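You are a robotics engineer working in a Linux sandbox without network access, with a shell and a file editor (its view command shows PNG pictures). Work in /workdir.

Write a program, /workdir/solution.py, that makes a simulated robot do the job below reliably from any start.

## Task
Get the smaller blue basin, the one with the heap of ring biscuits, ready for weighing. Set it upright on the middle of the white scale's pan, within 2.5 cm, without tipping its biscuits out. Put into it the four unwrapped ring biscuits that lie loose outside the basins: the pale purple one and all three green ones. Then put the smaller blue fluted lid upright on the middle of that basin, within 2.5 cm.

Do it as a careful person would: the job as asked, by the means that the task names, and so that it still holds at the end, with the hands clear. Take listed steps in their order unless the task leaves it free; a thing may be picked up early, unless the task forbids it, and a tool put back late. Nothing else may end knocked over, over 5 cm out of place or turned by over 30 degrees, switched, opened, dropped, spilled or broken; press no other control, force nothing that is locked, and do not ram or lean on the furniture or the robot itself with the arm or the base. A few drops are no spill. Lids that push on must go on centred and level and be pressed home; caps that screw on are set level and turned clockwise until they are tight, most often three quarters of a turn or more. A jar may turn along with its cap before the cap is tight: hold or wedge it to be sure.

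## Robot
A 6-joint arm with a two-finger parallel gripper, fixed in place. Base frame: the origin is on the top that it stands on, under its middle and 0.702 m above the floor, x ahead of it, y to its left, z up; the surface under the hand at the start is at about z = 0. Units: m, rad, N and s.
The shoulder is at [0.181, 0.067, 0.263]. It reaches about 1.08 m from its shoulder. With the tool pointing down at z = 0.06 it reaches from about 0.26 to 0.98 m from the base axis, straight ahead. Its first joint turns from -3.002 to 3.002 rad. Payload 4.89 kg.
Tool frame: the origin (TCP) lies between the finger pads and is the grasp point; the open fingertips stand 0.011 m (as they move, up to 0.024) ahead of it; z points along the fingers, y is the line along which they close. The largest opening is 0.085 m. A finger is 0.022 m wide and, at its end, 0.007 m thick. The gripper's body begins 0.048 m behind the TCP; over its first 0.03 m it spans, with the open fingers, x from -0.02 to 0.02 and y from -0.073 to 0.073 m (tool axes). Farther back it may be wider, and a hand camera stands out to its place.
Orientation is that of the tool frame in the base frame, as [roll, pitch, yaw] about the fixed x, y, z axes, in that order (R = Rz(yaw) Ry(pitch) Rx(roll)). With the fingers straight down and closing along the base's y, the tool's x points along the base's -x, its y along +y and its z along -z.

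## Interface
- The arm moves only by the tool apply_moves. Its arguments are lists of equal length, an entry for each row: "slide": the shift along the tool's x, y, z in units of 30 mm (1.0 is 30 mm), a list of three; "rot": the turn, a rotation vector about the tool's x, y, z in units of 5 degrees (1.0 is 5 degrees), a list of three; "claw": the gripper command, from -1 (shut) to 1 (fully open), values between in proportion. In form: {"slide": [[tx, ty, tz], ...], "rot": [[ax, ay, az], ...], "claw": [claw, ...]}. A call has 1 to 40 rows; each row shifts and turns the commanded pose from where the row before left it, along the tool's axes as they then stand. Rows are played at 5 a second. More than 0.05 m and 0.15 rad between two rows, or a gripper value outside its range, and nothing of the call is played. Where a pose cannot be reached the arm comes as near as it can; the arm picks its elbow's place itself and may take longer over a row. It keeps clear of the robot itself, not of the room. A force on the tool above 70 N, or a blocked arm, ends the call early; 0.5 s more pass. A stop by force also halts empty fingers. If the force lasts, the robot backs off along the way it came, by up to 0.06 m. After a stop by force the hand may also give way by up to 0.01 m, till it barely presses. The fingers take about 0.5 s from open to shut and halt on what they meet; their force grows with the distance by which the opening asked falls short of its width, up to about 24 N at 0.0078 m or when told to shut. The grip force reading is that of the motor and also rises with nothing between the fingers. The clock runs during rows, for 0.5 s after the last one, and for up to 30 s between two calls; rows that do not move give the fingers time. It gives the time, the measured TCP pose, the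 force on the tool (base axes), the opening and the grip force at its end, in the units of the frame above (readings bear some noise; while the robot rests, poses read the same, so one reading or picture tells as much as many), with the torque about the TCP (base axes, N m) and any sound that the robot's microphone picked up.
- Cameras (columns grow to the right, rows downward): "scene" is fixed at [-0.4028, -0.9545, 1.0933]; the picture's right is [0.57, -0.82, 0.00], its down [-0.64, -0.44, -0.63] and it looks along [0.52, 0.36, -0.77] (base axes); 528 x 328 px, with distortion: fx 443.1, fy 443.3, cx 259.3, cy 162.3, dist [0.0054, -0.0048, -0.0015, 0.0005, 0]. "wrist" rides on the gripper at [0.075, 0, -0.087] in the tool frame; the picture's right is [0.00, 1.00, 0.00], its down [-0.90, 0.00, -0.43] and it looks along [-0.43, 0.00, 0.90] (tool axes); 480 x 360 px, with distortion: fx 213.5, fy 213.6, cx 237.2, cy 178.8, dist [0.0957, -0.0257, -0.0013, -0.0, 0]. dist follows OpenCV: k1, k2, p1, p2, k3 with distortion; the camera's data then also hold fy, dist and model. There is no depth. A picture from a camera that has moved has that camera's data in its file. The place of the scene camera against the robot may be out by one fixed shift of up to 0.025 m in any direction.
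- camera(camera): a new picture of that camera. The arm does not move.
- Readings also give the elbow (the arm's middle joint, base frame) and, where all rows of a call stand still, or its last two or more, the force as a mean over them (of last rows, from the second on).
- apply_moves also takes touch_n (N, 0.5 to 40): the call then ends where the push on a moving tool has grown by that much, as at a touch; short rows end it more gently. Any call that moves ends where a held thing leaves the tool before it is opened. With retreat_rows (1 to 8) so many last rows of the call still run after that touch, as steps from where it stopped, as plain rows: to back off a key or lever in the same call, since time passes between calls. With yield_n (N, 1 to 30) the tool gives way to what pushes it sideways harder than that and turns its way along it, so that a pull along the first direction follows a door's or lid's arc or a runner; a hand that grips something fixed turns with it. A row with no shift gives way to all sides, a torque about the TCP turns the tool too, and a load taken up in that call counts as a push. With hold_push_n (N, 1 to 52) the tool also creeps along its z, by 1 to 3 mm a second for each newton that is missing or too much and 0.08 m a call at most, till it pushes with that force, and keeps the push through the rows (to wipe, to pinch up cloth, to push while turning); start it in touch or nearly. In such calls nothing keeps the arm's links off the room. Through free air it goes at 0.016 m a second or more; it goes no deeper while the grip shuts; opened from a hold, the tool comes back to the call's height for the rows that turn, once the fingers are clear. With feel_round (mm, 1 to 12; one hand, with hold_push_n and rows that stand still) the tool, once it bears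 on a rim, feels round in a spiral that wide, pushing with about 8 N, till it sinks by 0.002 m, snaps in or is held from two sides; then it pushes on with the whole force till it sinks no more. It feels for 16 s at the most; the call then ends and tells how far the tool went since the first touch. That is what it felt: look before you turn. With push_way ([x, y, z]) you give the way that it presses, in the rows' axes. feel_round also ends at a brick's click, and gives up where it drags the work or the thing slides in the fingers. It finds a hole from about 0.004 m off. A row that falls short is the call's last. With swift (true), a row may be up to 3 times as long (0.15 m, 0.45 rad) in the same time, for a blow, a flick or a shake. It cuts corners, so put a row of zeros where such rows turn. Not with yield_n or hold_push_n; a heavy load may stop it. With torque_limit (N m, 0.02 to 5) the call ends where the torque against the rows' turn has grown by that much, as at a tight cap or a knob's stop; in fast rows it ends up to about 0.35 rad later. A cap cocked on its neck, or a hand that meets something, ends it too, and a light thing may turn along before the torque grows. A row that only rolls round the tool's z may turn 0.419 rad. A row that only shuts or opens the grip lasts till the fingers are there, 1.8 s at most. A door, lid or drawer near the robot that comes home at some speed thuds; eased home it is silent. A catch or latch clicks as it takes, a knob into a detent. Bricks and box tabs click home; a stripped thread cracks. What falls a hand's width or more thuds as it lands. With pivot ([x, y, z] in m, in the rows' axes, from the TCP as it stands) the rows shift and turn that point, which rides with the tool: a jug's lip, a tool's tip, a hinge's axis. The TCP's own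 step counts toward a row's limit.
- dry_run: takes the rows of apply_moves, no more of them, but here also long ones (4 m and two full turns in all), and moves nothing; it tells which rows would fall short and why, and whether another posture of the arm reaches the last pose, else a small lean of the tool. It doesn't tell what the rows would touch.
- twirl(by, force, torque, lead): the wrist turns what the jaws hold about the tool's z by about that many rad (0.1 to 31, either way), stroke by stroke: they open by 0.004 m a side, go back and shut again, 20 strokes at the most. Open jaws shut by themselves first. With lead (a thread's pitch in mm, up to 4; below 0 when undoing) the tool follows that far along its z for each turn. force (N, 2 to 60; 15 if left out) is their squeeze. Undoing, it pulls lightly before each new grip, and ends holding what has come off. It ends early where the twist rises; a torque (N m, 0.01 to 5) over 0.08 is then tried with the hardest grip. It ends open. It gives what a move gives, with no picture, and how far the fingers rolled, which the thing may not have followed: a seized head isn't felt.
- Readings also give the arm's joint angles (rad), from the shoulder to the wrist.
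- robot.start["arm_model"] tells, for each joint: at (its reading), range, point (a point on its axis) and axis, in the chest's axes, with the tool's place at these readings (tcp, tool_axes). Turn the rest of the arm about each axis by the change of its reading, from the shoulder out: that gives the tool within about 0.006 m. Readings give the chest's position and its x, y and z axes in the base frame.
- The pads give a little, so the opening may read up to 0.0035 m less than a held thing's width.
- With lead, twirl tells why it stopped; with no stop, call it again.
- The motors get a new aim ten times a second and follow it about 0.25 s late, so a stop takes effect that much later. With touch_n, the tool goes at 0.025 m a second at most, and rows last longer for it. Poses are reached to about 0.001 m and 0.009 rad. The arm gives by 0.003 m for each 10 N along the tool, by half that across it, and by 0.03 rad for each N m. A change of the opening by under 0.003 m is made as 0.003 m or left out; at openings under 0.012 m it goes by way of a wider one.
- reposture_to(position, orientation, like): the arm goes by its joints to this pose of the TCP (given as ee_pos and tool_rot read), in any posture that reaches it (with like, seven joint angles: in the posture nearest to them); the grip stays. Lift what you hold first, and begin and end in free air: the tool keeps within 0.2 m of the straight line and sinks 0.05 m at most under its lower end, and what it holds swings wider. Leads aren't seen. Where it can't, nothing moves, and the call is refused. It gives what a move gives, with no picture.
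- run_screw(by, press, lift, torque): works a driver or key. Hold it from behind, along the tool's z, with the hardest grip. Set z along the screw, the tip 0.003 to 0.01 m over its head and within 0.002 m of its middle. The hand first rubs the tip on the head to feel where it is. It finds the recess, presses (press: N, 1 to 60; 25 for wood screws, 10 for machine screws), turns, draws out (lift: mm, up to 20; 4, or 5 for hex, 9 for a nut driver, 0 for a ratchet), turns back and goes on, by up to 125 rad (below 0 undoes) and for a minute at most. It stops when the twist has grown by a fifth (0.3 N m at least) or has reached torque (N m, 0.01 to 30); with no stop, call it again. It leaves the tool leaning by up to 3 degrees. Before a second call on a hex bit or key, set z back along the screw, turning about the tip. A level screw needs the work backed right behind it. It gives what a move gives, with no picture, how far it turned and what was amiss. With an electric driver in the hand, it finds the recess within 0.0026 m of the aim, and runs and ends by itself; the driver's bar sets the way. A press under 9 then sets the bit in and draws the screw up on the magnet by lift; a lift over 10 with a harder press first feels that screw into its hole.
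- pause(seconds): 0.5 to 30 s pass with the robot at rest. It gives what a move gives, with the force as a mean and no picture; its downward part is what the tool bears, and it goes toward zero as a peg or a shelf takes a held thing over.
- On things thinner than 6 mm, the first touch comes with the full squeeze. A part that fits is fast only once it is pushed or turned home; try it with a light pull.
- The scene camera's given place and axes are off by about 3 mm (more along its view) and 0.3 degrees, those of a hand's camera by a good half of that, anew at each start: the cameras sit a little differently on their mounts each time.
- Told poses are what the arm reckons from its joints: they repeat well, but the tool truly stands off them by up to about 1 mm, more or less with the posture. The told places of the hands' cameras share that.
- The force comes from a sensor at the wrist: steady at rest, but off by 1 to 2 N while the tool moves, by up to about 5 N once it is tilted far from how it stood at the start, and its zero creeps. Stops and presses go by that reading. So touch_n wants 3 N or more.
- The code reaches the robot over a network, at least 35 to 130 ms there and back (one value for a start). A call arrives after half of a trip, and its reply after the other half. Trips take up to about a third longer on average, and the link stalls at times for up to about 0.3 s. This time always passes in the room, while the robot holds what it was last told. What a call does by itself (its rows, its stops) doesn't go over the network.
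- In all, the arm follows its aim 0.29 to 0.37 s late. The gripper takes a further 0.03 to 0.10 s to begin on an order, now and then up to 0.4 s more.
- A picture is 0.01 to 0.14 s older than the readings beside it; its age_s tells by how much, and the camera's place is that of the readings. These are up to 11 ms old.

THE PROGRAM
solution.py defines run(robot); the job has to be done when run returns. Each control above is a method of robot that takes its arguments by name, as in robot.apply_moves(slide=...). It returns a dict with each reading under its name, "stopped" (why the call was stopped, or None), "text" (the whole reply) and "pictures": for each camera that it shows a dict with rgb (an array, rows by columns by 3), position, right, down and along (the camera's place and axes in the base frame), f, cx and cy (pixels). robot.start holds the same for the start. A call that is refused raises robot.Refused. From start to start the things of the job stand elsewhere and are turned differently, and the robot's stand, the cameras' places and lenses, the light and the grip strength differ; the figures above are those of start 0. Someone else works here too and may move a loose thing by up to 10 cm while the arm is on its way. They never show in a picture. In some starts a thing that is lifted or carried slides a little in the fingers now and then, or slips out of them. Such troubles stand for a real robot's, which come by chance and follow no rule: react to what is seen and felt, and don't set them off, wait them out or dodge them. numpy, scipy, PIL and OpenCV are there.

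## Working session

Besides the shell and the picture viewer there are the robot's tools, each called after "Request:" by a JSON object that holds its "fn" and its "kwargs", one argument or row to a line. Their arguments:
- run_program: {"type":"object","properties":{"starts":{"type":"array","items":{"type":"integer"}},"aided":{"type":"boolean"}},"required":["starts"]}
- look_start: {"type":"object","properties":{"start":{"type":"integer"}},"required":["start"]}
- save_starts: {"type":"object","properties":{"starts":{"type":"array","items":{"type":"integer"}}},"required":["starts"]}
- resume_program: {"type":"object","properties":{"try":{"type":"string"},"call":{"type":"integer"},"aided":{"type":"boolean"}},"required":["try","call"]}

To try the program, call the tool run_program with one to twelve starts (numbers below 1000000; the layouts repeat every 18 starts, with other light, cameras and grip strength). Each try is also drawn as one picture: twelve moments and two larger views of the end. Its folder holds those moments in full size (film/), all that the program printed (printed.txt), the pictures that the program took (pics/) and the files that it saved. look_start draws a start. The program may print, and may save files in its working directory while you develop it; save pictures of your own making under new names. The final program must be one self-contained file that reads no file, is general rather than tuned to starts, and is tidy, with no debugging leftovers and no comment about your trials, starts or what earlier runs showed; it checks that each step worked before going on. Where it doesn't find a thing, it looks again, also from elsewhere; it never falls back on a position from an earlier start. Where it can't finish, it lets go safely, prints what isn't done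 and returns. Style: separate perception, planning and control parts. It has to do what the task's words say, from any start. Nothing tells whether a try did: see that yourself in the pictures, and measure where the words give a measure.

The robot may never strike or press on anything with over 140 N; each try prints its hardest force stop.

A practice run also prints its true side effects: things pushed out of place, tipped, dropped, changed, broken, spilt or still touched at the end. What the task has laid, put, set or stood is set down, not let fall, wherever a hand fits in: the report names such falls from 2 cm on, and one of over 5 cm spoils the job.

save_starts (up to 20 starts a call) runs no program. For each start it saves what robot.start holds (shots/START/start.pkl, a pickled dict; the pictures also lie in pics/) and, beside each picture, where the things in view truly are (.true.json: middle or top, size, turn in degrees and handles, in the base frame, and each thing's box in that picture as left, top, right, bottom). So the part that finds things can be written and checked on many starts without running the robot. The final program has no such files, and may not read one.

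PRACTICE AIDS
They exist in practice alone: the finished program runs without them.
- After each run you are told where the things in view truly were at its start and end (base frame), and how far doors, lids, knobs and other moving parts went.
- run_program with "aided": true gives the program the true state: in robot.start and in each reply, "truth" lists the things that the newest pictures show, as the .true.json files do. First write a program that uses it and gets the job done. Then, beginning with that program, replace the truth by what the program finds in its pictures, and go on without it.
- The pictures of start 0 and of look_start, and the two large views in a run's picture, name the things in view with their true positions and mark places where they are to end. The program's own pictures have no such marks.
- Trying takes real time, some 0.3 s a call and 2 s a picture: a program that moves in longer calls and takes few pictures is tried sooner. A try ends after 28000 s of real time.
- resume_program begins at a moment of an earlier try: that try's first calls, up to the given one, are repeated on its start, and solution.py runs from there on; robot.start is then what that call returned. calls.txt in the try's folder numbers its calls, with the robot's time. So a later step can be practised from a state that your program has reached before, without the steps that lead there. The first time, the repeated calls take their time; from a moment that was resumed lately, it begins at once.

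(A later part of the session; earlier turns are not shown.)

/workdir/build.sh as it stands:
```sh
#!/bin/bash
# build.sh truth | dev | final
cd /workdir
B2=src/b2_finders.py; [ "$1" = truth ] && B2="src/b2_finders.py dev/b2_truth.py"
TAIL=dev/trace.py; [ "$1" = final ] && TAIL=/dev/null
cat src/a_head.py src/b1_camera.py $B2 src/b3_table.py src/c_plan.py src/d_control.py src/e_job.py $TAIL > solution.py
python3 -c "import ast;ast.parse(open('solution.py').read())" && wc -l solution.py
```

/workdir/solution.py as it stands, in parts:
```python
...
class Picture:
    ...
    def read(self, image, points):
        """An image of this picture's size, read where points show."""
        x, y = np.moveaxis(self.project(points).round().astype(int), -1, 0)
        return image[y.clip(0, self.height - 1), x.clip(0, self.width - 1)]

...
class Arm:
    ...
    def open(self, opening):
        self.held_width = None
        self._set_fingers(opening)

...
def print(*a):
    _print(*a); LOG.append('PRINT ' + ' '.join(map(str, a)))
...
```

```bash
cd /workdir; for k in 161 35 71 125; do echo == $k; awk '/take_ring>reach>follow/ && /p=\[-?0\.0/ {f=1} f{print; if(/_release/){exit}}' runs/056_start$k/log.txt | cut -c1-190 | sed 's/ T=\[[^]]*\]//'; done; cat dev/sheet.py; cat dev/report.py
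```

```text
== 161
83 t=120.4 take_ring>reach>follow rows=23 p=[0.0508, -0.6632, 0.067] rpy=[-179.0, -50.0, -151.0] F=[-0.1, 1.9, 0.8] gap=0.0561 sq=0.1  
84 picture wrist ['take_ring', 'glance_at_ring', 'picture']
   rings (0.2s): g [ 0.006 -0.686  0.009] -1.89
85 t=122.2 take_ring>go>follow rows=4 p=[0.0293, -0.6734, 0.047] rpy=[-180.0, -50.0, -150.0] F=[-0.1, 1.8, -0.1] gap=0.0561 sq=0.0  
86 t=126.0 _add_ring>take_ring>feel_toward rows=14 p=[0.008, -0.6852, 0.0273] rpy=[180.0, -50.0, -150.0] F=[0.4, 1.9, 0.7] gap=0.0561 sq=0.4 stopped in row 14: the for
87 t=127.5 take_ring>go>follow rows=4 p=[0.0103, -0.6838, 0.0292] rpy=[180.0, -50.0, -150.0] F=[-0.2, 1.4, -0.6] gap=0.0561 sq=0.1  
88 t=128.8 _add_ring>take_ring>grip_gently rows=2 p=[0.0104, -0.6838, 0.0293] rpy=[180.0, -50.0, -150.0] F=[-0.3, 1.7, -0.3] gap=0.0363 sq=7.6  
89 t=130.5 lay_ring_in_basin>go>follow rows=5 p=[0.0103, -0.6833, 0.0567] rpy=[180.0, -50.0, -150.0] F=[0.0, 1.7, -0.8] gap=0.0363 sq=7.7  
91 t=132.9 reach>carry>follow rows=6 p=[0.028, -0.6893, 0.1574] rpy=[-179.0, -46.0, -151.0] F=[0.2, 1.8, -0.2] gap=0.0363 sq=7.7  
92 t=135.0 reach>carry>follow rows=7 p=[0.1125, -0.7462, 0.177] rpy=[-177.0, -23.0, -158.0] F=[-0.3, 1.0, 0.1] gap=0.0363 sq=7.7  
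93 t=136.9 reach>carry>follow rows=6 p=[0.1661, -0.834, 0.1692] rpy=[180.0, -0.0, -163.0] F=[0.5, 1.0, 0.3] gap=0.0363 sq=7.4  
94 picture wrist ['lay_ring_in_basin', 'glance', 'picture']
   confirm basin (0.3s): [ 0.1972 -0.8333  0.0469] yaw 16.8 tilt 0.0 match 0.91 err [-0.8  1.7  3.9] dyaw -0.2
95 t=139.2 lay_ring_in_basin>go>follow rows=6 p=[0.167, -0.8347, 0.1065] rpy=[180.0, -0.0, -163.0] F=[-0.2, 0.9, 0.5] gap=0.0363 sq=7.4  
96 t=144.4 _add_ring>lay_ring_in_basin>feel_toward rows=34 p=[0.1673, -0.8354, 0.0833] rpy=[180.0, -0.0, -163.0] F=[-0.1, 0.8, 0.7] gap=0.0363 sq=8.0 stopped in row 23
97 t=145.7 lay_ring_in_basin>_release>open rows=2 p=[0.1674, -0.8345, 0.0833] rpy=[180.0, -0.0, -163.0] F=[-0.2, 0.9, 0.4] gap=0.0444 sq=0.0  
== 35
74 t=105.8 take_ring>reach>follow rows=23 p=[0.0467, -0.6645, 0.063] rpy=[180.0, -50.0, -150.0] F=[0.7, 0.1, -0.6] gap=0.0556 sq=0.0  
75 picture wrist ['take_ring', 'glance_at_ring', 'picture']
   rings (0.2s): g [ 0.003 -0.69   0.004] -1.67
76 t=107.5 take_ring>go>follow rows=4 p=[0.0261, -0.6765, 0.0408] rpy=[180.0, -50.0, -150.0] F=[1.1, 0.5, -0.7] gap=0.0556 sq=0.0  
77 t=110.4 _add_ring>take_ring>feel_toward rows=13 p=[0.011, -0.6856, 0.0276] rpy=[-180.0, -50.0, -150.0] F=[0.4, 0.7, -0.1] gap=0.0556 sq=0.0 stopped in row 11: the fo
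78 t=111.9 take_ring>go>follow rows=4 p=[0.0139, -0.684, 0.0295] rpy=[-180.0, -50.0, -150.0] F=[1.4, 1.1, -0.3] gap=0.0556 sq=0.0  
79 t=113.5 _add_ring>take_ring>grip_gently rows=2 p=[0.0139, -0.684, 0.0295] rpy=[-180.0, -50.0, -150.0] F=[1.4, 0.3, -0.2] gap=0.0356 sq=3.2  
80 t=115.2 lay_ring_in_basin>go>follow rows=5 p=[0.0141, -0.6837, 0.058] rpy=[-180.0, -50.0, -150.0] F=[1.1, 0.2, -1.0] gap=0.0356 sq=3.2  
82 t=117.3 reach>carry>follow rows=5 p=[0.0739, -0.6901, 0.1302] rpy=[-179.0, -37.0, -154.0] F=[-0.1, 0.1, -0.6] gap=0.0356 sq=3.9  
83 t=119.2 reach>carry>follow rows=6 p=[0.1282, -0.7244, 0.1683] rpy=[179.0, -20.0, -158.0] F=[0.2, 0.3, -0.3] gap=0.0356 sq=4.0  
84 t=121.3 reach>carry>follow rows=6 p=[0.1601, -0.8114, 0.165] rpy=[173.0, 0.0, -164.0] F=[-0.9, 1.2, 0.4] gap=0.0356 sq=3.2  
85 picture wrist ['lay_ring_in_basin', 'glance', 'picture']
   confirm basin (0.3s): [ 0.1936 -0.84    0.0421] yaw -164.1 tilt 0.0 match 0.87 err [-0.4 -0.  -0.9] dyaw -0.1
86 t=123.5 lay_ring_in_basin>go>follow rows=6 p=[0.1601, -0.8113, 0.1048] rpy=[173.0, 0.0, -164.0] F=[-0.9, 0.8, 0.0] gap=0.0356 sq=3.7  
87 t=128.2 _add_ring>lay_ring_in_basin>feel_toward rows=34 p=[0.1593, -0.8106, 0.0826] rpy=[173.0, 0.0, -164.0] F=[-0.4, 0.8, 0.8] gap=0.0356 sq=3.3 stopped in row 21: 
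88 t=129.5 lay_ring_in_basin>_release>open rows=2 p=[0.1594, -0.8109, 0.0832] rpy=[173.0, 0.0, -164.0] F=[-0.5, 0.5, 2.2] gap=0.0436 sq=0.2  
== 71
80 t=118.4 take_ring>reach>follow rows=28 p=[0.0477, -0.6658, 0.0655] rpy=[180.0, -50.0, -150.0] F=[0.3, -0.4, 1.3] gap=0.0561 sq=0.1  
81 picture wrist ['take_ring', 'glance_at_ring', 'picture']
   rings (0.2s): g [-0.086 -0.885  0.008] 2.68, p [-0.005 -0.941  0.008] 2.05, g [ 0.006 -0.689  0.008] -1.82
82 t=120.3 take_ring>go>follow rows=4 p=[0.0282, -0.6762, 0.0446] rpy=[-180.0, -50.0, -150.0] F=[1.0, -0.1, 1.4] gap=0.0561 sq=0.1  
83 t=123.5 _add_ring>take_ring>feel_toward rows=13 p=[0.0095, -0.6862, 0.0273] rpy=[-180.0, -50.0, -150.0] F=[0.2, -0.2, 2.0] gap=0.0561 sq=0.0 stopped in row 13: the 
84 t=125.0 take_ring>go>follow rows=4 p=[0.0122, -0.6845, 0.0292] rpy=[-180.0, -50.0, -150.0] F=[0.1, -0.5, 1.1] gap=0.0561 sq=0.1  
85 t=127.0 _add_ring>take_ring>grip_gently rows=2 p=[0.0122, -0.6845, 0.0292] rpy=[-180.0, -50.0, -150.0] F=[0.2, -0.5, 1.3] gap=0.0356 sq=7.2  
86 t=128.7 lay_ring_in_basin>go>follow rows=5 p=[0.0117, -0.685, 0.0577] rpy=[-180.0, -50.0, -150.0] F=[0.9, -0.3, 0.9] gap=0.0356 sq=8.0  
88 t=131.1 reach>carry>follow rows=6 p=[0.0747, -0.6919, 0.1392] rpy=[-178.0, -37.0, -154.0] F=[0.6, -0.3, 0.7] gap=0.0356 sq=7.4  
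89 t=133.0 reach>carry>follow rows=6 p=[0.1324, -0.7299, 0.178] rpy=[-179.0, -20.0, -158.0] F=[0.3, 0.1, 0.4] gap=0.0356 sq=7.8  
90 t=134.9 reach>carry>follow rows=6 p=[0.1625, -0.8222, 0.1684] rpy=[177.0, 0.0, -164.0] F=[-0.4, 0.4, -0.3] gap=0.0356 sq=7.8  
91 picture wrist ['lay_ring_in_basin', 'glance', 'picture']
   confirm basin (0.3s): [ 0.1944 -0.8426  0.0455] yaw -163.4 tilt 0.0 match 0.89 err [ 0.4 -0.6  2.5] dyaw -0.4
92 t=137.3 lay_ring_in_basin>go>follow rows=6 p=[0.1632, -0.8228, 0.1051] rpy=[177.0, 0.0, -164.0] F=[-0.2, -0.1, 0.4] gap=0.0356 sq=7.5  
93 t=142.0 _add_ring>lay_ring_in_basin>feel_toward rows=34 p=[0.1631, -0.8236, 0.0847] rpy=[177.0, 0.0, -164.0] F=[0.4, 0.3, 0.4] gap=0.0356 sq=7.6 stopped in row 20: th
94 t=143.1 lay_ring_in_basin>_release>open rows=2 p=[0.1631, -0.8235, 0.0846] rpy=[177.0, 0.0, -164.0] F=[0.4, 0.4, -0.2] gap=0.0431 sq=0.1  
== 125
132 t=213.3 take_ring>reach>follow rows=25 p=[0.0393, -0.6518, 0.0678] rpy=[180.0, -50.0, -135.0] F=[0.0, 0.5, -0.7] gap=0.0559 sq=0.0  
133 picture wrist ['take_ring', 'glance_at_ring', 'picture']
   rings (0.2s): p [-0.011 -0.963  0.01 ] 2.80, g [ 0.004 -0.687  0.01 ] -1.64
134 t=215.3 take_ring>go>follow rows=4 p=[0.023, -0.6682, 0.0472] rpy=[-180.0, -50.0, -135.0] F=[0.2, 0.9, -1.6] gap=0.0559 sq=0.0  
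135 t=219.0 _add_ring>take_ring>feel_toward rows=13 p=[0.0063, -0.6853, 0.0273] rpy=[-180.0, -50.0, -135.0] F=[0.3, 0.9, -1.0] gap=0.0559 sq=0.2 stopped in row 13: the 
136 t=220.6 take_ring>go>follow rows=4 p=[0.0085, -0.6835, 0.0292] rpy=[-180.0, -50.0, -135.0] F=[-0.3, 0.6, -1.6] gap=0.0559 sq=0.1  
137 t=223.1 _add_ring>take_ring>grip_gently rows=2 p=[0.0085, -0.6834, 0.0294] rpy=[-180.0, -50.0, -135.0] F=[-0.3, 0.5, -1.5] gap=0.0369 sq=8.4  
138 t=224.9 lay_ring_in_basin>go>follow rows=5 p=[0.0085, -0.6831, 0.0579] rpy=[-180.0, -50.0, -135.0] F=[-0.2, 0.4, -1.5] gap=0.0369 sq=8.1  
140 t=228.0 reach>carry>follow rows=9 p=[0.0451, -0.719, 0.1773] rpy=[-174.0, -37.0, -144.0] F=[-0.1, 0.9, -1.3] gap=0.0369 sq=8.1  
141 t=230.0 reach>carry>follow rows=6 p=[0.0944, -0.7671, 0.178] rpy=[-174.0, -20.0, -153.0] F=[-0.2, 0.7, -1.0] gap=0.0369 sq=8.3  
142 t=232.3 reach>carry>follow rows=7 p=[0.1561, -0.8262, 0.1699] rpy=[180.0, -0.0, -164.0] F=[0.1, 0.1, -0.1] gap=0.0369 sq=8.4  
143 picture wrist ['lay_ring_in_basin', 'glance', 'picture']
   confirm basin (0.2s): [ 0.1913 -0.836   0.0467] yaw -163.8 tilt 0.0 match 0.92 err [-3.7  1.   3.7] dyaw 0.2
144 t=234.6 lay_ring_in_basin>go>follow rows=5 p=[0.156, -0.8262, 0.1207] rpy=[-180.0, 0.0, -164.0] F=[0.6, 0.3, 0.5] gap=0.0369 sq=8.2  
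145 t=241.1 _add_ring>lay_ring_in_basin>feel_toward rows=34 p=[0.1558, -0.8271, 0.0901] rpy=[180.0, 0.0, -164.0] F=[0.0, 0.0, 1.3] gap=0.0369 sq=8.7 stopped in row 29: t
146 t=242.5 lay_ring_in_basin>_release>open rows=2 p=[0.1558, -0.8268, 0.0898] rpy=[180.0, 0.0, -164.0] F=[0.3, 0.1, 0.4] gap=0.0447 sq=0.1  
import sys,glob,json,cv2,numpy as np
tiles=[]
for d in sorted(sum([glob.glob('/workdir/runs/'+p+'_*') for p in sys.argv[2:]],[]),key=lambda d:int(d.split('start')[1])):
    P=sorted(glob.glob(d+'/pics/*_wrist.png'))
    im=cv2.imread(P[-10]); 
    t=cv2.resize(im[35:235,140:340],None,fx=2.1,fy=2.1,interpolation=cv2.INTER_CUBIC)
    cv2.putText(t,d.split('/')[-1],(4,16),0,0.55,(0,255,255),2); tiles.append(t)
while len(tiles)%3: tiles.append(np.zeros_like(tiles[0]))
cv2.imwrite(sys.argv[1],np.vstack([np.hstack(tiles[k:k+3]) for k in range(0,len(tiles),3)]))
import sys,re,glob
for d in sorted(glob.glob('/workdir/runs/'+sys.argv[1]+'_*'),key=lambda d:int(d.split('start')[1])):
    try: L=open(d+'/log.txt').read().split('\n')
    except FileNotFoundError: print(d,'no log'); continue
    print('==',d.split('/')[-1], 'lid tries', sum('put_lid_on_basin>_set_down>feel' in l for l in L), 'dry', sum(' DRY ' in l for l in L))
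    for k,l in enumerate(L):
        if l.startswith('PRINT') and 'is done' not in l: print('   ',L[k-1][:170]); print('   ',l)
        if 'set_basin_on_scale\', \'glance' in l: print(L[k+1][:150])
        if re.search(r'thud|crack|click',l): print('    SOUND',l[:40],l[-80:])
    # truth of the rings at the last look into the basin, and gaps while carrying
    import pickle, numpy as np
    best=0
    for f in sorted(glob.glob(d+'/p*.pkl'))[-14:]:
        T=pickle.load(open(f,'rb'))['truth'] or []
        b=[t for t in T if t['name']=='small serving basin']
        if b: best=max(best,sum(t['name']=='ring biscuit' and np.linalg.norm(np.subtract(t['centre'],b[0]['centre'])[:2])<0.09 and t['centre'][2]>0.045 for t in T))
    gaps=[float(re.search(r'gap=([\d.]+)',l).group(1)) for l in L if 'grip_gently' in l]
    sq=[float(re.search(r'sq=([\d.]+)',l).group(1)) for l in L if 'grip_gently' in l]
    print('    rings seen in basin',best,'grips',gaps,sq)
```

```bash
cd /workdir && python3 dev/report.py 056; python3 dev/sheet.py view/s056.png 056
```

```text
== 056_start35 lid tries 1 dry 0
   confirm scale (0.4s): [ 0.1947 -0.835   0.043 ] yaw 15.9 tilt 0.0 match 0.93 err [-0.3  1.  -0. ] dyaw -0.1
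    rings seen in basin 13 grips [0.0356, 0.0368, 0.0341, 0.0368] [3.2, 6.0, 6.0, 5.4]
== 056_start71 lid tries 3 dry 0
   confirm scale (0.3s): [ 0.1961 -0.8354  0.043 ] yaw 16.7 tilt 0.0 match 0.97 err [ 1.1  0.6 -0. ] dyaw 0.7
    rings seen in basin 13 grips [0.0356, 0.0341, 0.0367, 0.0367] [7.2, 10.5, 10.6, 9.9]
== 056_start125 lid tries 1 dry 0
   confirm scale (0.4s): [ 0.1959 -0.8321  0.043 ] yaw 16.4 tilt 0.0 match 0.94 err [0.9 3.9 0. ] dyaw 0.4
    rings seen in basin 13 grips [0.0369, 0.0341, 0.0369, 0.0369] [8.6, 7.1, 8.4, 9.7]
== 056_start161 lid tries 1 dry 0
   confirm scale (0.3s): [ 0.1959 -0.8364  0.043 ] yaw 16.0 tilt 0.0 match 0.98 err [ 0.9 -0.4  0. ] dyaw -0.0
    rings seen in basin 13 grips [0.0363, 0.0369, 0.0339, 0.0369] [7.6, 7.2, 6.5, 7.4]
```

View /workdir/view/s056.png

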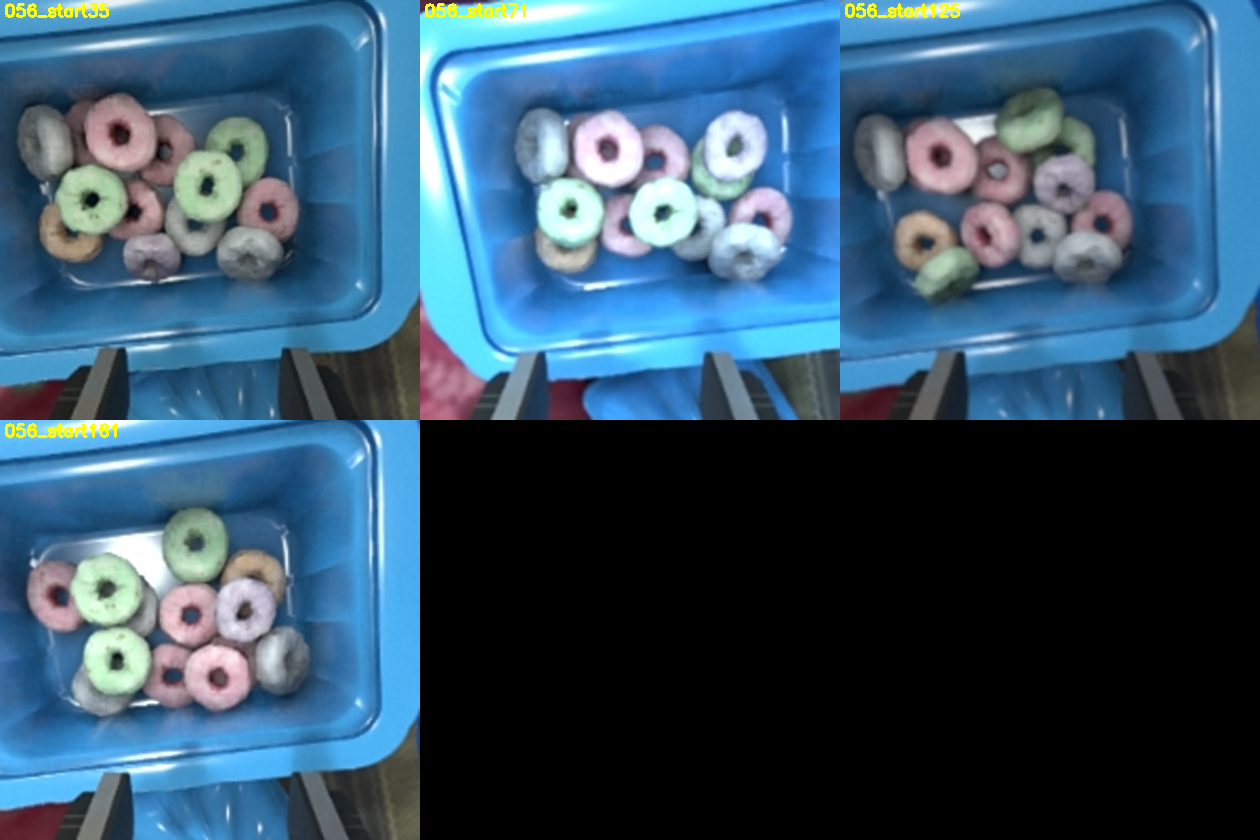

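```bash
cd /workdir && ./build.sh final && awk 'length>120{print FILENAME": "FNR}' solution.py; python3 -m pyflakes solution.py 2>&1 | head; python3 - <<'E'
import ast,re
src=open('/workdir/solution.py').read(); tree=ast.parse(src)
names=set()
for n in ast.walk(tree):
    if isinstance(n,(ast.FunctionDef,ast.ClassDef)): names.add(n.name)
    if isinstance(n,ast.Assign):
        for t in n.targets:
            for m in ast.walk(t):
                if isinstance(m,ast.Name): names.add(m.id)
                if isinstance(m,ast.Attribute): names.add(m.attr)
print([n for n in names if len(re.findall(r'\b'+re.escape(n)+r'\b',src))<2])
print(re.findall(r'.*(?:truth|open\(\"|pickle|debug|TODO|start \d|trial).*',src))
E
cp solution.py dev/final_v3.py
```

```text
1711 solution.py
python3.13: No module named pyflakes
['__matmul__', 'run']
[]
```

Request:
{"fn": "run_program", "kwargs": {
  "starts": [300006,300025,300044,300063,300082,300101,300120,300139,300158]
}}

```text
start 300006: the program ran to its end; ended at 336 s after 220 calls; force stops 0; side effects: none; picture: runs/057_start300006/film.png
truly, at the start (base frame, m): small serving basin middle [0.379, -0.406, 0.034], turned 135.0 degrees; scale pan top [0.16, -0.8, 0.043], turned 16.0 degrees; ring biscuit middle [0.578, -0.38, 0.007], turned -92.0 degrees; ring biscuit middle [0.674, -0.535, 0.008], turned -13.0 degrees; ring biscuit middle [0.187, -0.581, 0.014], turned 149.0 degrees; ring biscuit middle [0.478, -0.485, 0.008], turned 17.0 degrees; small fluted lid middle [0.335, -0.73, 0.028], turned 132.0 degrees; ring biscuit middle [0.317, -0.427, 0.019], turned -38.0 degrees; ring biscuit middle [0.376, -0.429, 0.03], turned 149.0 degrees; ring biscuit middle [0.349, -0.404, 0.026],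 turned -145.0 degrees; ring biscuit middle [0.335, -0.412, 0.011], turned 32.0 degrees; ring biscuit middle [0.361, -0.452, 0.011], turned -28.0 degrees; ring biscuit middle [0.394, -0.415, 0.017], turned -118.0 degrees; ring biscuit middle [0.369, -0.397, 0.011], turned -74.0 degrees; ring biscuit middle [0.42, -0.403, 0.025], turned 81.0 degrees; crumpled film bag middle [0.096, -0.424, 0.008], its own corners [[0.086, -0.357, 0.008], [0.032, -0.401, 0.009], [0.101, -0.487, 0.007], [0.156, -0.443, 0.007]], 100% lying open
truly, at the end (base frame, m): small serving basin middle [0.158, -0.802, 0.077], turned -164.0 degrees; small fluted lid middle [0.16, -0.803, 0.125], turned -163.0 degrees; digital scale middle [0.164, -0.815, 0.024], turned 16.0 degrees; scale power key middle [0.135, -0.902, 0.033], slid to -0.0 (shut 0.0, open 0.002); rubber scrap middle [0.165, -0.637, 0.008], turned 135.0 degrees; wallet flap middle [0.009, -0.807, 0.026], turned to -0.0 degrees (shut 0.0, open 175.0); paper receipt middle [0.007, -0.777, 0.019], its own corners [[0.048, -0.759, 0.019], [0.017, -0.733, 0.019], [-0.035, -0.795, 0.019], [-0.004, -0.82, 0.019]], 100% lying open; leather wallet middle [0.005, -0.81, 0.013], turned 132.0 degrees; ring biscuit packet middle [0.034, -0.925, 0.015], turned 144.0 degrees; ring biscuit packet middle [0.045, -0.965, 0.026], turned -171.0 degrees; four-ring packet middle [0.409, -0.619, 0.012], turned 130.0 degrees; phone neck holder middle [0.175, -1.073, 0.015], turned 135.0 degrees; ring biscuit packet middle [-0.016, -0.927, 0.023], turned -172.0 degrees; full carrier bag middle [0.517, -0.651, 0.029], turned 123.0 degrees
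truly, parts that move: scale tare key slides from 0 (shut) to 2 (open) mm: -0 at the start, -0 to -0 on the way, -0 at the end; scale power key slides from 0 (shut) to 2 (open) mm: -0 at the start, -0 to -0 on the way, -0 at the end; wallet flap turns from 0 (shut) to 175 (open) degrees: -0 at the start, -0 to -0 on the way, -0 at the end
The job is done.

start 300025: the program ran to its end; ended at 323 s after 215 calls; force stops 0; side effects: none; picture: runs/057_start300025/film.png
truly, at the start (base frame, m): small serving basin middle [0.343, -0.442, 0.034], turned 135.0 degrees; scale pan top [0.124, -0.836, 0.043], turned 16.0 degrees; ring biscuit middle [0.414, -0.537, 0.007], turned -92.0 degrees; ring biscuit middle [0.571, -0.539, 0.008], turned -64.0 degrees; ring biscuit middle [0.219, -0.559, 0.014], turned 93.0 degrees; ring biscuit middle [0.524, -0.469, 0.008], turned 112.0 degrees; small fluted lid middle [0.3, -0.766, 0.028], turned 132.0 degrees; large fluted lid middle [-0.272, -0.635, 0.27], turned 126.0 degrees; top peel-off strip middle [-0.321, -0.464, 0.251], its own corners [[-0.289, -0.479, 0.252], [-0.349, -0.443, 0.251], [-0.352, -0.449, 0.251], [-0.293, -0.485, 0.252]], 100% lying open; peel-off strip middle [-0.322, -0.466, 0.25], its own corners [[-0.289, -0.479, 0.25], [-0.351, -0.446, 0.25], [-0.354, -0.452, 0.25], [-0.293, -0.486, 0.25]], 100% lying open; spare self-seal bag middle [-0.346, -0.509, 0.25], its own corners [[-0.287, -0.475, 0.249], [-0.348, -0.442, 0.249], [-0.401, -0.539, 0.25], [-0.34, -0.572, 0.251]], 100% lying open; top self-seal bag middle [-0.347, -0.506, 0.252], its own corners [[-0.286, -0.475, 0.251], [-0.346, -0.438, 0.251], [-0.404, -0.532, 0.252], [-0.344, -0.569, 0.252]], 100% lying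 open; spare self-seal bag middle [-0.347, -0.512, 0.248], its own corners [[-0.289, -0.477, 0.248], [-0.351, -0.444, 0.248], [-0.402, -0.542, 0.248], [-0.34, -0.575, 0.248]], 100% lying open; spare self-seal bag middle [-0.348, -0.515, 0.246], its own corners [[-0.291, -0.478, 0.246], [-0.354, -0.447, 0.246], [-0.402, -0.547, 0.246], [-0.339, -0.577, 0.247]], 100% lying open; spare self-seal bag middle [-0.349, -0.508, 0.249], its own corners [[-0.288, -0.479, 0.249], [-0.346, -0.44, 0.248], [-0.407, -0.532, 0.249], [-0.349, -0.571, 0.249]], 100% lying open; spare self-seal bag middle [-0.35, -0.511, 0.247], its own corners [[-0.29, -0.48, 0.247], [-0.349, -0.443, 0.247], [-0.407, -0.537, 0.247], [-0.348, -0.574, 0.247]], 100% lying open
truly, at the end (base frame, m): small serving basin middle [0.128, -0.838, 0.077], turned -165.0 degrees; small fluted lid middle [0.129, -0.839, 0.125], turned -166.0 degrees; digital scale middle [0.129, -0.851, 0.024], turned 16.0 degrees; wallet flap middle [-0.027, -0.843, 0.026], turned to -0.0 degrees (shut 0.0, open 175.0); paper receipt middle [-0.029, -0.812, 0.019], its own corners [[0.012, -0.794, 0.019], [-0.018, -0.769, 0.019], [-0.07, -0.83, 0.019], [-0.039, -0.856, 0.019]], 100% lying open; leather wallet middle [-0.03, -0.846, 0.013], turned 132.0 degrees; ring biscuit packet middle [-0.002, -0.96, 0.015], turned 144.0 degrees; ring biscuit packet middle [0.01, -1.001, 0.026], turned -171.0 degrees; ring biscuit packet middle [-0.051, -0.962, 0.023], turned -172.0 degrees; ring biscuit packet middle [-0.073, -0.927, 0.023], turned 173.0 degrees; ring biscuit packet middle [-0.068, -1.036, 0.045], turned -128.0 degrees; ring biscuit packet middle [-0.064, -1.026, 0.029], turned 169.0 degrees; four-ring packet middle [-0.111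, -0.976, 0.03], turned 156.0 degrees; four-ring packet middle [-0.129, -0.944, 0.014], turned 133.0 degrees; phone neck holder middle [0.14, -1.109, 0.015], turned 135.0 degrees; four-ring packet middle [-0.176, -0.988, 0.043], turned -159.0 degrees
truly, parts that move: scale tare key slides from 0 (shut) to 2 (open) mm: -0 at the start, -0 to -0 on the way, -0 at the end; scale power key slides from 0 (shut) to 2 (open) mm: -0 at the start, -0 to -0 on the way, -0 at the end; wallet flap turns from 0 (shut) to 175 (open) degrees: -0 at the start, -0 to -0 on the way, -0 at the end
Looking again, as the arm fell short of its aim.
While letting go, the arm fell short of its aim.
The job is done.

start 300044: the program ran to its end; ended at 387 s after 231 calls; force stops 0; side effects: none; picture: runs/057_start300044/film.png
truly, at the start (base frame, m): small serving basin middle [0.414, -0.442, 0.034], turned 135.0 degrees; scale pan top [0.195, -0.836, 0.043], turned 16.0 degrees; ring biscuit middle [0.494, -0.571, 0.007], turned -124.0 degrees; ring biscuit middle [0.622, -0.491, 0.008], turned -71.0 degrees; ring biscuit middle [0.239, -0.506, 0.014], turned 114.0 degrees; ring biscuit middle [0.6, -0.421, 0.008], turned -55.0 degrees; small fluted lid middle [0.371, -0.766, 0.028], turned 132.0 degrees; large fluted lid middle [-0.201, -0.635, 0.27], turned 126.0 degrees; top peel-off strip middle [-0.25, -0.464, 0.251], its own corners [[-0.218, -0.479, 0.252], [-0.278, -0.443, 0.251], [-0.282, -0.449, 0.251], [-0.222, -0.485, 0.252]], 100% lying open; crumpled film bag middle [0.131, -0.46, 0.008], its own corners [[0.121, -0.392, 0.008], [0.067, -0.436, 0.009], [0.137, -0.522, 0.007], [0.191, -0.478, 0.007]], 100% lying open; spare self-seal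 bag middle [-0.275, -0.509, 0.25], its own corners [[-0.216, -0.475, 0.249], [-0.278, -0.442, 0.249], [-0.33, -0.539, 0.25], [-0.269, -0.572, 0.251]], 100% lying open; spare self-seal bag middle [-0.276, -0.512, 0.248], its own corners [[-0.218, -0.477, 0.248], [-0.28, -0.444, 0.248], [-0.331, -0.542, 0.248], [-0.269, -0.575, 0.248]], 100% lying open; top self-seal bag middle [-0.276, -0.506, 0.252], its own corners [[-0.216, -0.475, 0.251], [-0.275, -0.438, 0.251], [-0.333, -0.532, 0.252], [-0.274, -0.569, 0.252]], 100% lying open; spare self-seal bag middle [-0.277, -0.515, 0.246], its own corners [[-0.22, -0.478, 0.246], [-0.283, -0.447, 0.246], [-0.332, -0.547, 0.246], [-0.269, -0.577, 0.247]], 100% lying open; spare self-seal bag middle [-0.278, -0.508, 0.249], its own corners [[-0.217, -0.479, 0.249], [-0.275, -0.44, 0.248], [-0.336, -0.532, 0.249], [-0.278, -0.571, 0.249]], 100% lying open; spare self-seal bag middle [-0.279, -0.511, 0.247], its own corners [[-0.219, -0.48, 0.247], [-0.278, -0.443, 0.247], [-0.337, -0.537, 0.247], [-0.277, -0.574, 0.247]], 100% lying open
truly, at the end (base frame, m): small serving basin middle [0.193, -0.838, 0.077], turned -165.0 degrees; small fluted lid middle [0.195, -0.836, 0.125], turned -165.0 degrees; digital scale middle [0.199, -0.851, 0.024], turned 16.0 degrees; wallet flap middle [0.044, -0.843, 0.026], turned to -0.0 degrees (shut 0.0, open 175.0); paper receipt middle [0.042, -0.812, 0.019], its own corners [[0.083, -0.794, 0.019], [0.052, -0.769, 0.019], [0.001, -0.83, 0.019], [0.031, -0.856, 0.019]], 100% lying open; leather wallet middle [0.04, -0.846, 0.013], turned 132.0 degrees; ring biscuit packet middle [0.069, -0.96, 0.015], turned 144.0 degrees; ring biscuit packet middle [0.081, -1.001, 0.026], turned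 -171.0 degrees; phone neck holder middle [0.211, -1.109, 0.015], turned 135.0 degrees; ring biscuit packet middle [0.019, -0.962, 0.023], turned -172.0 degrees; four-ring packet middle [0.443, -0.655, 0.012], turned 131.0 degrees; full carrier bag middle [0.552, -0.687, 0.029], turned 123.0 degrees; ring biscuit packet middle [0.035, -1.127, 0.015], turned 149.0 degrees; four-ring packet middle [-0.109, -0.899, 0.013], turned 136.0 degrees
truly, parts that move: scale tare key slides from 0 (shut) to 2 (open) mm: -0 at the start, -0 to -0 on the way, -0 at the end; scale power key slides from 0 (shut) to 2 (open) mm: -0 at the start, -0 to -0 on the way, -0 at the end; wallet flap turns from 0 (shut) to 175 (open) degrees: -0 at the start, -0 to -0 on the way, -0 at the end
The job is done.

start 300063: the program ran to its end; ended at 346 s after 222 calls; force stops 0; side effects: none; picture: runs/057_start300063/film.png
truly, at the start (base frame, m): small serving basin middle [0.414, -0.442, 0.034], turned 135.0 degrees; scale pan top [0.195, -0.836, 0.043], turned 16.0 degrees; ring biscuit middle [0.484, -0.571, 0.007], turned 66.0 degrees; ring biscuit middle [0.767, -0.583, 0.008], turned -179.0 degrees; ring biscuit middle [0.081, -0.601, 0.014], turned -31.0 degrees; ring biscuit middle [0.541, -0.493, 0.008], turned -161.0 degrees; small fluted lid middle [0.371, -0.766, 0.028], turned 132.0 degrees; large fluted lid middle [-0.201, -0.635, 0.27], turned 126.0 degrees; rubber scrap middle [0.2, -0.673, 0.008], turned 135.0 degrees; crumpled film bag middle [0.131, -0.46, 0.008], its own corners [[0.121, -0.392, 0.008], [0.067, -0.436, 0.009], [0.137, -0.522, 0.007], [0.191, -0.478, 0.007]], 100% lying open; paper receipt middle [0.042, -0.812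, 0.019], its own corners [[0.083, -0.794, 0.019], [0.052, -0.769, 0.019], [0.001, -0.83, 0.019], [0.031, -0.856, 0.019]], 100% lying open; wallet flap middle [0.044, -0.843, 0.026], turned to -0.0 degrees (shut 0.0, open 175.0); leather wallet middle [0.04, -0.846, 0.013], turned 132.0 degrees; digital scale middle [0.199, -0.851, 0.024], turned 16.0 degrees; ring biscuit packet middle [-0.003, -0.927, 0.023], turned 173.0 degrees; scale power key middle [0.17, -0.938, 0.033], slid to -0.0 (shut 0.0, open 0.002)
truly, at the end (base frame, m): small serving basin middle [0.193, -0.838, 0.077], turned -164.0 degrees; small fluted lid middle [0.195, -0.836, 0.125], turned -164.0 degrees; digital scale middle [0.199, -0.851, 0.024], turned 16.0 degrees; scale tare key middle [0.27, -0.909, 0.033], slid to -0.0 (shut 0.0, open 0.002); rubber scrap middle [0.2, -0.673, 0.008], turned 135.0 degrees; wallet flap middle [0.044, -0.843, 0.026], turned to -0.0 degrees (shut 0.0, open 175.0); paper receipt middle [0.042, -0.812, 0.019], its own corners [[0.083, -0.794, 0.019], [0.052, -0.769, 0.019], [0.001, -0.83, 0.019], [0.031, -0.856, 0.019]], 100% lying open; leather wallet middle [0.04, -0.846, 0.013], turned 132.0 degrees; ring biscuit packet middle [0.069, -0.96, 0.015], turned 144.0 degrees; ring biscuit packet middle [0.081, -1.001, 0.026], turned -171.0 degrees; four-ring packet middle [0.443, -0.656, 0.012], turned 131.0 degrees; ring biscuit packet middle [0.019, -0.962, 0.023], turned -172.0 degrees; phone neck holder middle [0.211, -1.109, 0.015], turned 135.0 degrees; full carrier bag middle [0.552, -0.687, 0.029], turned 123.0 degrees; four-ring packet middle [-0.109, -0.899, 0.013], turned 136.0 degrees
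truly, parts that move: wallet flap turns from 0 (shut) to 175 (open) degrees: -0 at the start, -0 to -0 on the way, -0 at the end; scale power key slides from 0 (shut) to 2 (open) mm: -0 at the start, -0 to -0 on the way, -0 at the end; scale tare key slides from 0 (shut) to 2 (open) mm: -0 at the start, -0 to -0 on the way, -0 at the end
The job is done.

start 300082: the program ran to its end; ended at 354 s after 218 calls; force stops 0; side effects: none; picture: runs/057_start300082/film.png
truly, at the start (base frame, m): small serving basin middle [0.414, -0.442, 0.034], turned 135.0 degrees; scale pan top [0.195, -0.836, 0.043], turned 16.0 degrees; ring biscuit middle [0.545, -0.523, 0.007], turned -137.0 degrees; ring biscuit middle [0.738, -0.643, 0.008], turned 171.0 degrees; ring biscuit middle [0.236, -0.602, 0.014], turned -126.0 degrees; ring biscuit middle [0.566, -0.335, 0.008], turned -118.0 degrees; small fluted lid middle [0.371, -0.766, 0.028], turned 132.0 degrees; crumpled film bag middle [0.131, -0.46, 0.008], its own corners [[0.121, -0.392, 0.008], [0.067, -0.436, 0.009], [0.137, -0.522, 0.007], [0.191, -0.478, 0.007]], 100% lying open; rubber scrap middle [0.2, -0.673, 0.008], turned 135.0 degrees; ring biscuit middle [0.352, -0.462, 0.019], turned -38.0 degrees; ring biscuit middle [0.384, -0.439, 0.026], turned -145.0 degrees; ring biscuit middle [0.37, -0.448, 0.011], turned 32.0 degrees; ring biscuit middle [0.412, -0.465, 0.03], turned 149.0 degrees; ring biscuit middle [0.396, -0.488, 0.011], turned -28.0 degrees; ring biscuit middle [0.404, -0.433, 0.011], turned -74.0 degrees; large fluted lid middle [-0.201, -0.635, 0.27], turned 126.0 degrees
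truly, at the end (base frame, m): small serving basin middle [0.194, -0.841, 0.077], turned -164.0 degrees; small fluted lid middle [0.195, -0.841, 0.125], turned -165.0 degrees; scale tare key middle [0.27, -0.909, 0.033], slid to -0.0 (shut 0.0, open 0.002); digital scale middle [0.199, -0.851, 0.024], turned 16.0 degrees; wallet flap middle [0.044, -0.843, 0.026], turned to -0.0 degrees (shut 0.0, open 175.0); paper receipt middle [0.042, -0.812, 0.019], its own corners [[0.083, -0.794, 0.019], [0.052, -0.769, 0.019], [0.001, -0.83, 0.019], [0.031, -0.856, 0.019]], 100% lying open; leather wallet middle [0.04, -0.846, 0.013], turned 132.0 degrees; ring biscuit packet middle [0.069, -0.96, 0.015], turned 144.0 degrees; ring biscuit packet middle [0.081, -1.001, 0.026], turned -171.0 degrees; rubber scrap middle [0.2, -0.673, 0.008], turned 135.0 degrees; phone neck holder middle [0.211, -1.109, 0.015], turned 135.0 degrees; ring biscuit packet middle [0.019, -0.962, 0.023], turned -172.0 degrees; ring biscuit packet middle [-0.003, -0.927, 0.023], turned 173.0 degrees; ring biscuit packet middle [0.003, -1.036, 0.045], turned -128.0 degrees; ring biscuit packet middle [0.007, -1.026, 0.029], turned 169.0 degrees; four-ring packet middle [-0.041, -0.976, 0.03], turned 156.0 degrees
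truly, parts that move: scale tare key slides from 0 (shut) to 2 (open) mm: -0 at the start, -0 to -0 on the way, -0 at the end; wallet flap turns from 0 (shut) to 175 (open) degrees: -0 at the start, -0 to -0 on the way, -0 at the end
The job is done.

start 300101: the program ran to its end; ended at 364 s after 231 calls; force stops 0; side effects: none; picture: runs/057_start300101/film.png
truly, at the start (base frame, m): small serving basin middle [0.414, -0.442, 0.034], turned 135.0 degrees; scale pan top [0.195, -0.836, 0.043], turned 16.0 degrees; ring biscuit middle [0.543, -0.485, 0.007], turned 63.0 degrees; ring biscuit middle [0.702, -0.53, 0.008], turned 157.0 degrees; ring biscuit middle [0.112, -0.561, 0.014], turned -85.0 degrees; ring biscuit middle [0.598, -0.425, 0.008], turned -36.0 degrees; small fluted lid middle [0.371, -0.766, 0.028], turned 132.0 degrees
truly, at the end (base frame, m): small serving basin middle [0.195, -0.838, 0.077], turned -163.0 degrees; small fluted lid middle [0.196, -0.836, 0.125], turned -164.0 degrees; digital scale middle [0.199, -0.851, 0.024], turned 16.0 degrees; scale power key middle [0.17, -0.938, 0.033], slid to -0.0 (shut 0.0, open 0.002); rubber scrap middle [0.2, -0.673, 0.008], turned 135.0 degrees; wallet flap middle [0.044, -0.843, 0.026], turned to -0.0 degrees (shut 0.0, open 175.0); paper receipt middle [0.042, -0.812, 0.019], its own corners [[0.083, -0.794, 0.019], [0.052, -0.769, 0.019], [0.001, -0.83, 0.019], [0.031, -0.856, 0.019]], 100% lying open; leather wallet middle [0.04, -0.846, 0.013], turned 132.0 degrees; ring biscuit packet middle [0.069, -0.96, 0.015], turned 144.0 degrees; ring biscuit packet middle [0.081, -1.001, 0.026], turned -171.0 degrees; four-ring packet middle [0.443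, -0.656, 0.012], turned 131.0 degrees; ring biscuit packet middle [0.019, -0.962, 0.023], turned -172.0 degrees; phone neck holder middle [0.211, -1.109, 0.015], turned 135.0 degrees; full carrier bag middle [0.553, -0.686, 0.029], turned 123.0 degrees
truly, parts that move: wallet flap turns from 0 (shut) to 175 (open) degrees: -0 at the start, -0 to -0 on the way, -0 at the end; scale tare key slides from 0 (shut) to 2 (open) mm: -0 at the start, -0 to -0 on the way, -0 at the end; scale power key slides from 0 (shut) to 2 (open) mm: -0 at the start, -0 to -0 on the way, -0 at the end
The job is done.

start 300120: the program ran to its end; ended at 352 s after 218 calls; force stops 0; side effects: none; picture: runs/057_start300120/film.png
truly, at the start (base frame, m): small serving basin middle [0.555, -0.019, 0.034], turned -180.0 degrees; scale pan top [0.679, -0.453, 0.043], turned 61.0 degrees; ring biscuit middle [0.675, 0.022, 0.007], turned -156.0 degrees; ring biscuit middle [0.797, 0.095, 0.008], turned -68.0 degrees; ring biscuit middle [0.344, -0.302, 0.014], turned -123.0 degrees; ring biscuit middle [0.602, 0.161, 0.008], turned -43.0 degrees; small fluted lid middle [0.753, -0.28, 0.028], turned 177.0 degrees; ring biscuit middle [0.57, -0.038, 0.03], turned -166.0 degrees; ring biscuit middle [0.526, -0.078, 0.019], turned 7.0 degrees; ring biscuit middle [0.575, -0.065, 0.011], turned 17.0 degrees; ring biscuit middle [0.532, -0.039, 0.026], turned -100.0 degrees; ring biscuit middle [0.529, -0.055, 0.011], turned 77.0 degrees; ring biscuit middle [0.572, -0.015, 0.017], turned -73.0 degrees; four-ring packet middle [0.727, -0.153, 0.012], turned 173.0 degrees; ring biscuit middle [0.582, 0.012, 0.025], turned 126.0 degrees; ring biscuit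 middle [0.542, -0.02, 0.011], turned -29.0 degrees
truly, at the end (base frame, m): small serving basin middle [0.678, -0.455, 0.077], turned -119.0 degrees; small fluted lid middle [0.679, -0.454, 0.125], turned -119.0 degrees; scale tare key middle [0.784, -0.452, 0.033], slid to -0.0 (shut 0.0, open 0.002); digital scale middle [0.693, -0.461, 0.024], turned 61.0 degrees; wallet flap middle [0.577, -0.565, 0.026], turned to -0.0 degrees (shut 0.0, open 175.0); rubber scrap middle [0.567, -0.334, 0.008], turned 180.0 degrees; paper receipt middle [0.554, -0.545, 0.019], its own corners [[0.57, -0.503, 0.019], [0.531, -0.507, 0.019], [0.538, -0.586, 0.019], [0.577, -0.583, 0.019]], 100% lying open; leather wallet middle [0.577, -0.569, 0.013], turned 177.0 degrees; ring biscuit packet middle [0.678, -0.63, 0.015], turned -171.0 degrees; ring biscuit packet middle [0.715, -0.651, 0.026], turned -126.0 degrees; phone neck holder middle [0.883, -0.635, 0.015], turned -180.0 degrees; ring biscuit packet middle [0.644, -0.667, 0.023], turned -127.0 degrees; ring biscuit packet middle [0.604, -0.658, 0.023], turned -142.0 degrees; four-ring packet middle [0.727, -0.15, 0.012], turned 177.0 degrees; ring biscuit packet middle [0.685, -0.731, 0.045], turned -83.0 degrees; ring biscuit packet middle [0.68, -0.721, 0.029], turned -146.0 degrees
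truly, parts that move: scale tare key slides from 0 (shut) to 2 (open) mm: -0 at the start, -0 to -0 on the way, -0 at the end; scale power key slides from 0 (shut) to 2 (open) mm: -0 at the start, -0 to -0 on the way, -0 at the end; wallet flap turns from 0 (shut) to 175 (open) degrees: -0 at the start, -0 to -0 on the way, -0 at the end
The job is done.

start 300139: the program ran to its end; ended at 347 s after 223 calls; force stops 0; side effects: none; picture: runs/057_start300139/film.png
truly, at the start (base frame, m): small serving basin middle [0.355, -0.019, 0.034], turned -180.0 degrees; scale pan top [0.479, -0.453, 0.043], turned 61.0 degrees; ring biscuit middle [0.5, -0.03, 0.007], turned 180.0 degrees; ring biscuit middle [0.534, 0.061, 0.008], turned -91.0 degrees; ring biscuit middle [0.243, -0.568, 0.014], turned 71.0 degrees; ring biscuit middle [0.478, 0.162, 0.008], turned -86.0 degrees; small fluted lid middle [0.553, -0.28, 0.028], turned 177.0 degrees; ring biscuit middle [0.37, -0.038, 0.03], turned -166.0 degrees; four-ring packet middle [0.527, -0.153, 0.012], turned 173.0 degrees; ring biscuit middle [0.382, 0.012, 0.025], turned 126.0 degrees; ring biscuit middle [0.375, -0.065, 0.011], turned 17.0 degrees; full carrier bag middle [0.625, -0.097, 0.029], turned 168.0 degrees; ring biscuit middle [0.372, -0.015, 0.017], turned -73.0 degrees; ring biscuit middle [0.332, -0.039, 0.026], turned -100.0 degrees; ring biscuit middle [0.326, -0.078, 0.019], turned 7.0 degrees; ring biscuit middle [0.342, -0.02, 0.011], turned -29.0 degrees
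truly, at the end (base frame, m): small serving basin middle [0.482, -0.455, 0.077], turned -120.0 degrees; small fluted lid middle [0.485, -0.456, 0.125], turned -120.0 degrees; scale tare key middle [0.584, -0.452, 0.033], slid to -0.0 (shut 0.0, open 0.002); digital scale middle [0.492, -0.461, 0.024], turned 61.0 degrees; wallet flap middle [0.377, -0.565, 0.026], turned to -0.0 degrees (shut 0.0, open 175.0); ring biscuit packet middle [0.515, -0.651, 0.026], turned -126.0 degrees; ring biscuit packet middle [0.478, -0.63, 0.015], turned -171.0 degrees; rubber scrap middle [0.367, -0.334, 0.008], turned 180.0 degrees; paper receipt middle [0.354, -0.545, 0.019], its own corners [[0.37, -0.503, 0.019], [0.331, -0.507, 0.019], [0.338, -0.586, 0.019], [0.377, -0.583, 0.019]], 100% lying open; leather wallet middle [0.377, -0.569, 0.013], turned 177.0 degrees; phone neck holder middle [0.683, -0.635, 0.015], turned -180.0 degrees; ring biscuit packet middle [0.444, -0.667, 0.023], turned -127.0 degrees; ring biscuit packet middle [0.404, -0.658, 0.023], turned -142.0 degrees; ring biscuit packet middle [0.485, -0.731, 0.045], turned -83.0 degrees; ring biscuit packet middle [0.48, -0.721, 0.029], turned -146.0 degrees; four-ring packet middle [0.527, -0.15, 0.012], turned 176.0 degrees
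truly, parts that move: scale tare key slides from 0 (shut) to 2 (open) mm: -0 at the start, -0 to -0 on the way, -0 at the end; scale power key slides from 0 (shut) to 2 (open) mm: -0 at the start, -0 to -0 on the way, -0 at the end; wallet flap turns from 0 (shut) to 175 (open) degrees: -0 at the start, -0 to -0 on the way, -0 at the end
The job is done.

start 300158: the program ran to its end; ended at 332 s after 207 calls; force stops 0; side effects: none; picture: runs/057_start300158/film.png
truly, at the start (base frame, m): small serving basin middle [0.414, -0.442, 0.034], turned 135.0 degrees; scale pan top [0.195, -0.836, 0.043], turned 16.0 degrees; ring biscuit middle [0.455, -0.566, 0.007], turned 52.0 degrees; ring biscuit middle [0.644, -0.77, 0.008], turned -60.0 degrees; ring biscuit middle [0.165, -0.603, 0.014], turned -131.0 degrees; ring biscuit middle [0.549, -0.515, 0.008], turned -132.0 degrees; small fluted lid middle [0.371, -0.766, 0.028], turned 132.0 degrees; rubber scrap middle [0.2, -0.673, 0.008], turned 135.0 degrees; ring biscuit middle [0.352, -0.462, 0.019], turned -38.0 degrees; crumpled film bag middle [0.131, -0.46, 0.008], its own corners [[0.121, -0.392, 0.008], [0.067, -0.436, 0.009], [0.137, -0.522, 0.007], [0.191, -0.478, 0.007]], 100% lying open; ring biscuit middle [0.412, -0.465, 0.03], turned 149.0 degrees; ring biscuit middle [0.384, -0.439, 0.026], turned -145.0 degrees; ring biscuit middle [0.396, -0.488, 0.011], turned -28.0 degrees; ring biscuit middle [0.37, -0.448, 0.011], turned 32.0 degrees; ring biscuit middle [0.404, -0.433, 0.011], turned -74.0 degrees; ring biscuit middle [0.43, -0.45, 0.017], turned -118.0 degrees
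truly, at the end (base frame, m): small serving basin middle [0.194, -0.838, 0.077], turned -164.0 degrees; small fluted lid middle [0.196, -0.836, 0.125], turned -164.0 degrees; digital scale middle [0.199, -0.851, 0.024], turned 16.0 degrees; scale tare key middle [0.27, -0.909, 0.033], slid to -0.0 (shut 0.0, open 0.002); rubber scrap middle [0.2, -0.673, 0.008], turned 135.0 degrees; wallet flap middle [0.044, -0.843, 0.026], turned to -0.0 degrees (shut 0.0, open 175.0); paper receipt middle [0.042, -0.812, 0.019], its own corners [[0.083, -0.794, 0.019], [0.052, -0.769, 0.019], [0.001, -0.83, 0.019], [0.031, -0.856, 0.019]], 100% lying open; ring biscuit packet middle [0.069, -0.96, 0.015], turned 144.0 degrees; ring biscuit packet middle [0.081, -1.001, 0.026], turned -171.0 degrees; four-ring packet middle [0.444, -0.654, 0.012], turned 130.0 degrees; ring biscuit packet middle [0.019, -0.962, 0.023], turned -172.0 degrees; ring biscuit packet middle [-0.003, -0.927, 0.023], turned 173.0 degrees; phone neck holder middle [0.211, -1.109, 0.015], turned 135.0 degrees; full carrier bag middle [0.554, -0.685, 0.029], turned 122.0 degrees; ring biscuit packet middle [0.003, -1.036, 0.045], turned -128.0 degrees; ring biscuit packet middle [0.007, -1.026, 0.029], turned 169.0 degrees
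truly, parts that move: wallet flap turns from 0 (shut) to 175 (open) degrees: -0 at the start, -0 to -0 on the way, -0 at the end; scale tare key slides from 0 (shut) to 2 (open) mm: -0 at the start, -0 to -0 on the way, -0 at the end
The job is done.
```

```bash
cd /workdir; python3 dev/sheet.py view/s057.png 057; head -60 runs/057_start300025/calls.txt | cut -c1-200; cat runs/057_start300025/printed.txt
```

```text
1 0.1 s camera
2 9.4 s dry_run
3 10.8 s apply_moves
4 11.0 s dry_run
5 14.9 s apply_moves
6 15.0 s camera
7 16.6 s apply_moves
8 16.7 s camera
9 25.5 s dry_run
10 27.3 s apply_moves
11 27.3 s camera
12 29.0 s apply_moves
13 29.0 s camera
14 31.6 s dry_run
15 33.4 s apply_moves
16 33.5 s camera
17 35.1 s apply_moves
18 35.1 s camera
19 37.3 s dry_run
20 39.3 s apply_moves
21 39.4 s camera
22 41.1 s apply_moves
23 41.1 s camera
24 44.0 s dry_run
25 46.4 s apply_moves
26 46.5 s camera
27 47.9 s apply_moves
28 48.0 s camera
29 50.4 s apply_moves
30 50.5 s dry_run
31 54.1 s apply_moves
32 54.2 s camera
33 56.0 s apply_moves
34 58.2 s apply_moves
35 59.5 s apply_moves
36 61.1 s apply_moves
37 62.6 s dry_run
38 64.4 s apply_moves
39 66.3 s apply_moves
40 68.1 s apply_moves
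41 70.3 s apply_moves
42 72.2 s apply_moves
43 74.2 s apply_moves
44 76.0 s apply_moves
45 78.1 s apply_moves
46 79.9 s apply_moves
47 81.8 s apply_moves
48 84.0 s apply_moves
49 84.0 s camera
50 85.8 s apply_moves
51 88.4 s apply_moves
52 89.7 s apply_moves
53 91.1 s apply_moves
54 92.3 s apply_moves
55 93.2 s apply_moves
56 93.3 s dry_run
57 95.8 s apply_moves
58 95.8 s camera
59 97.2 s apply_moves
60 97.3 s camera
Looking again, as the arm fell short of its aim.
While letting go, the arm fell short of its aim.
The job is done.
```

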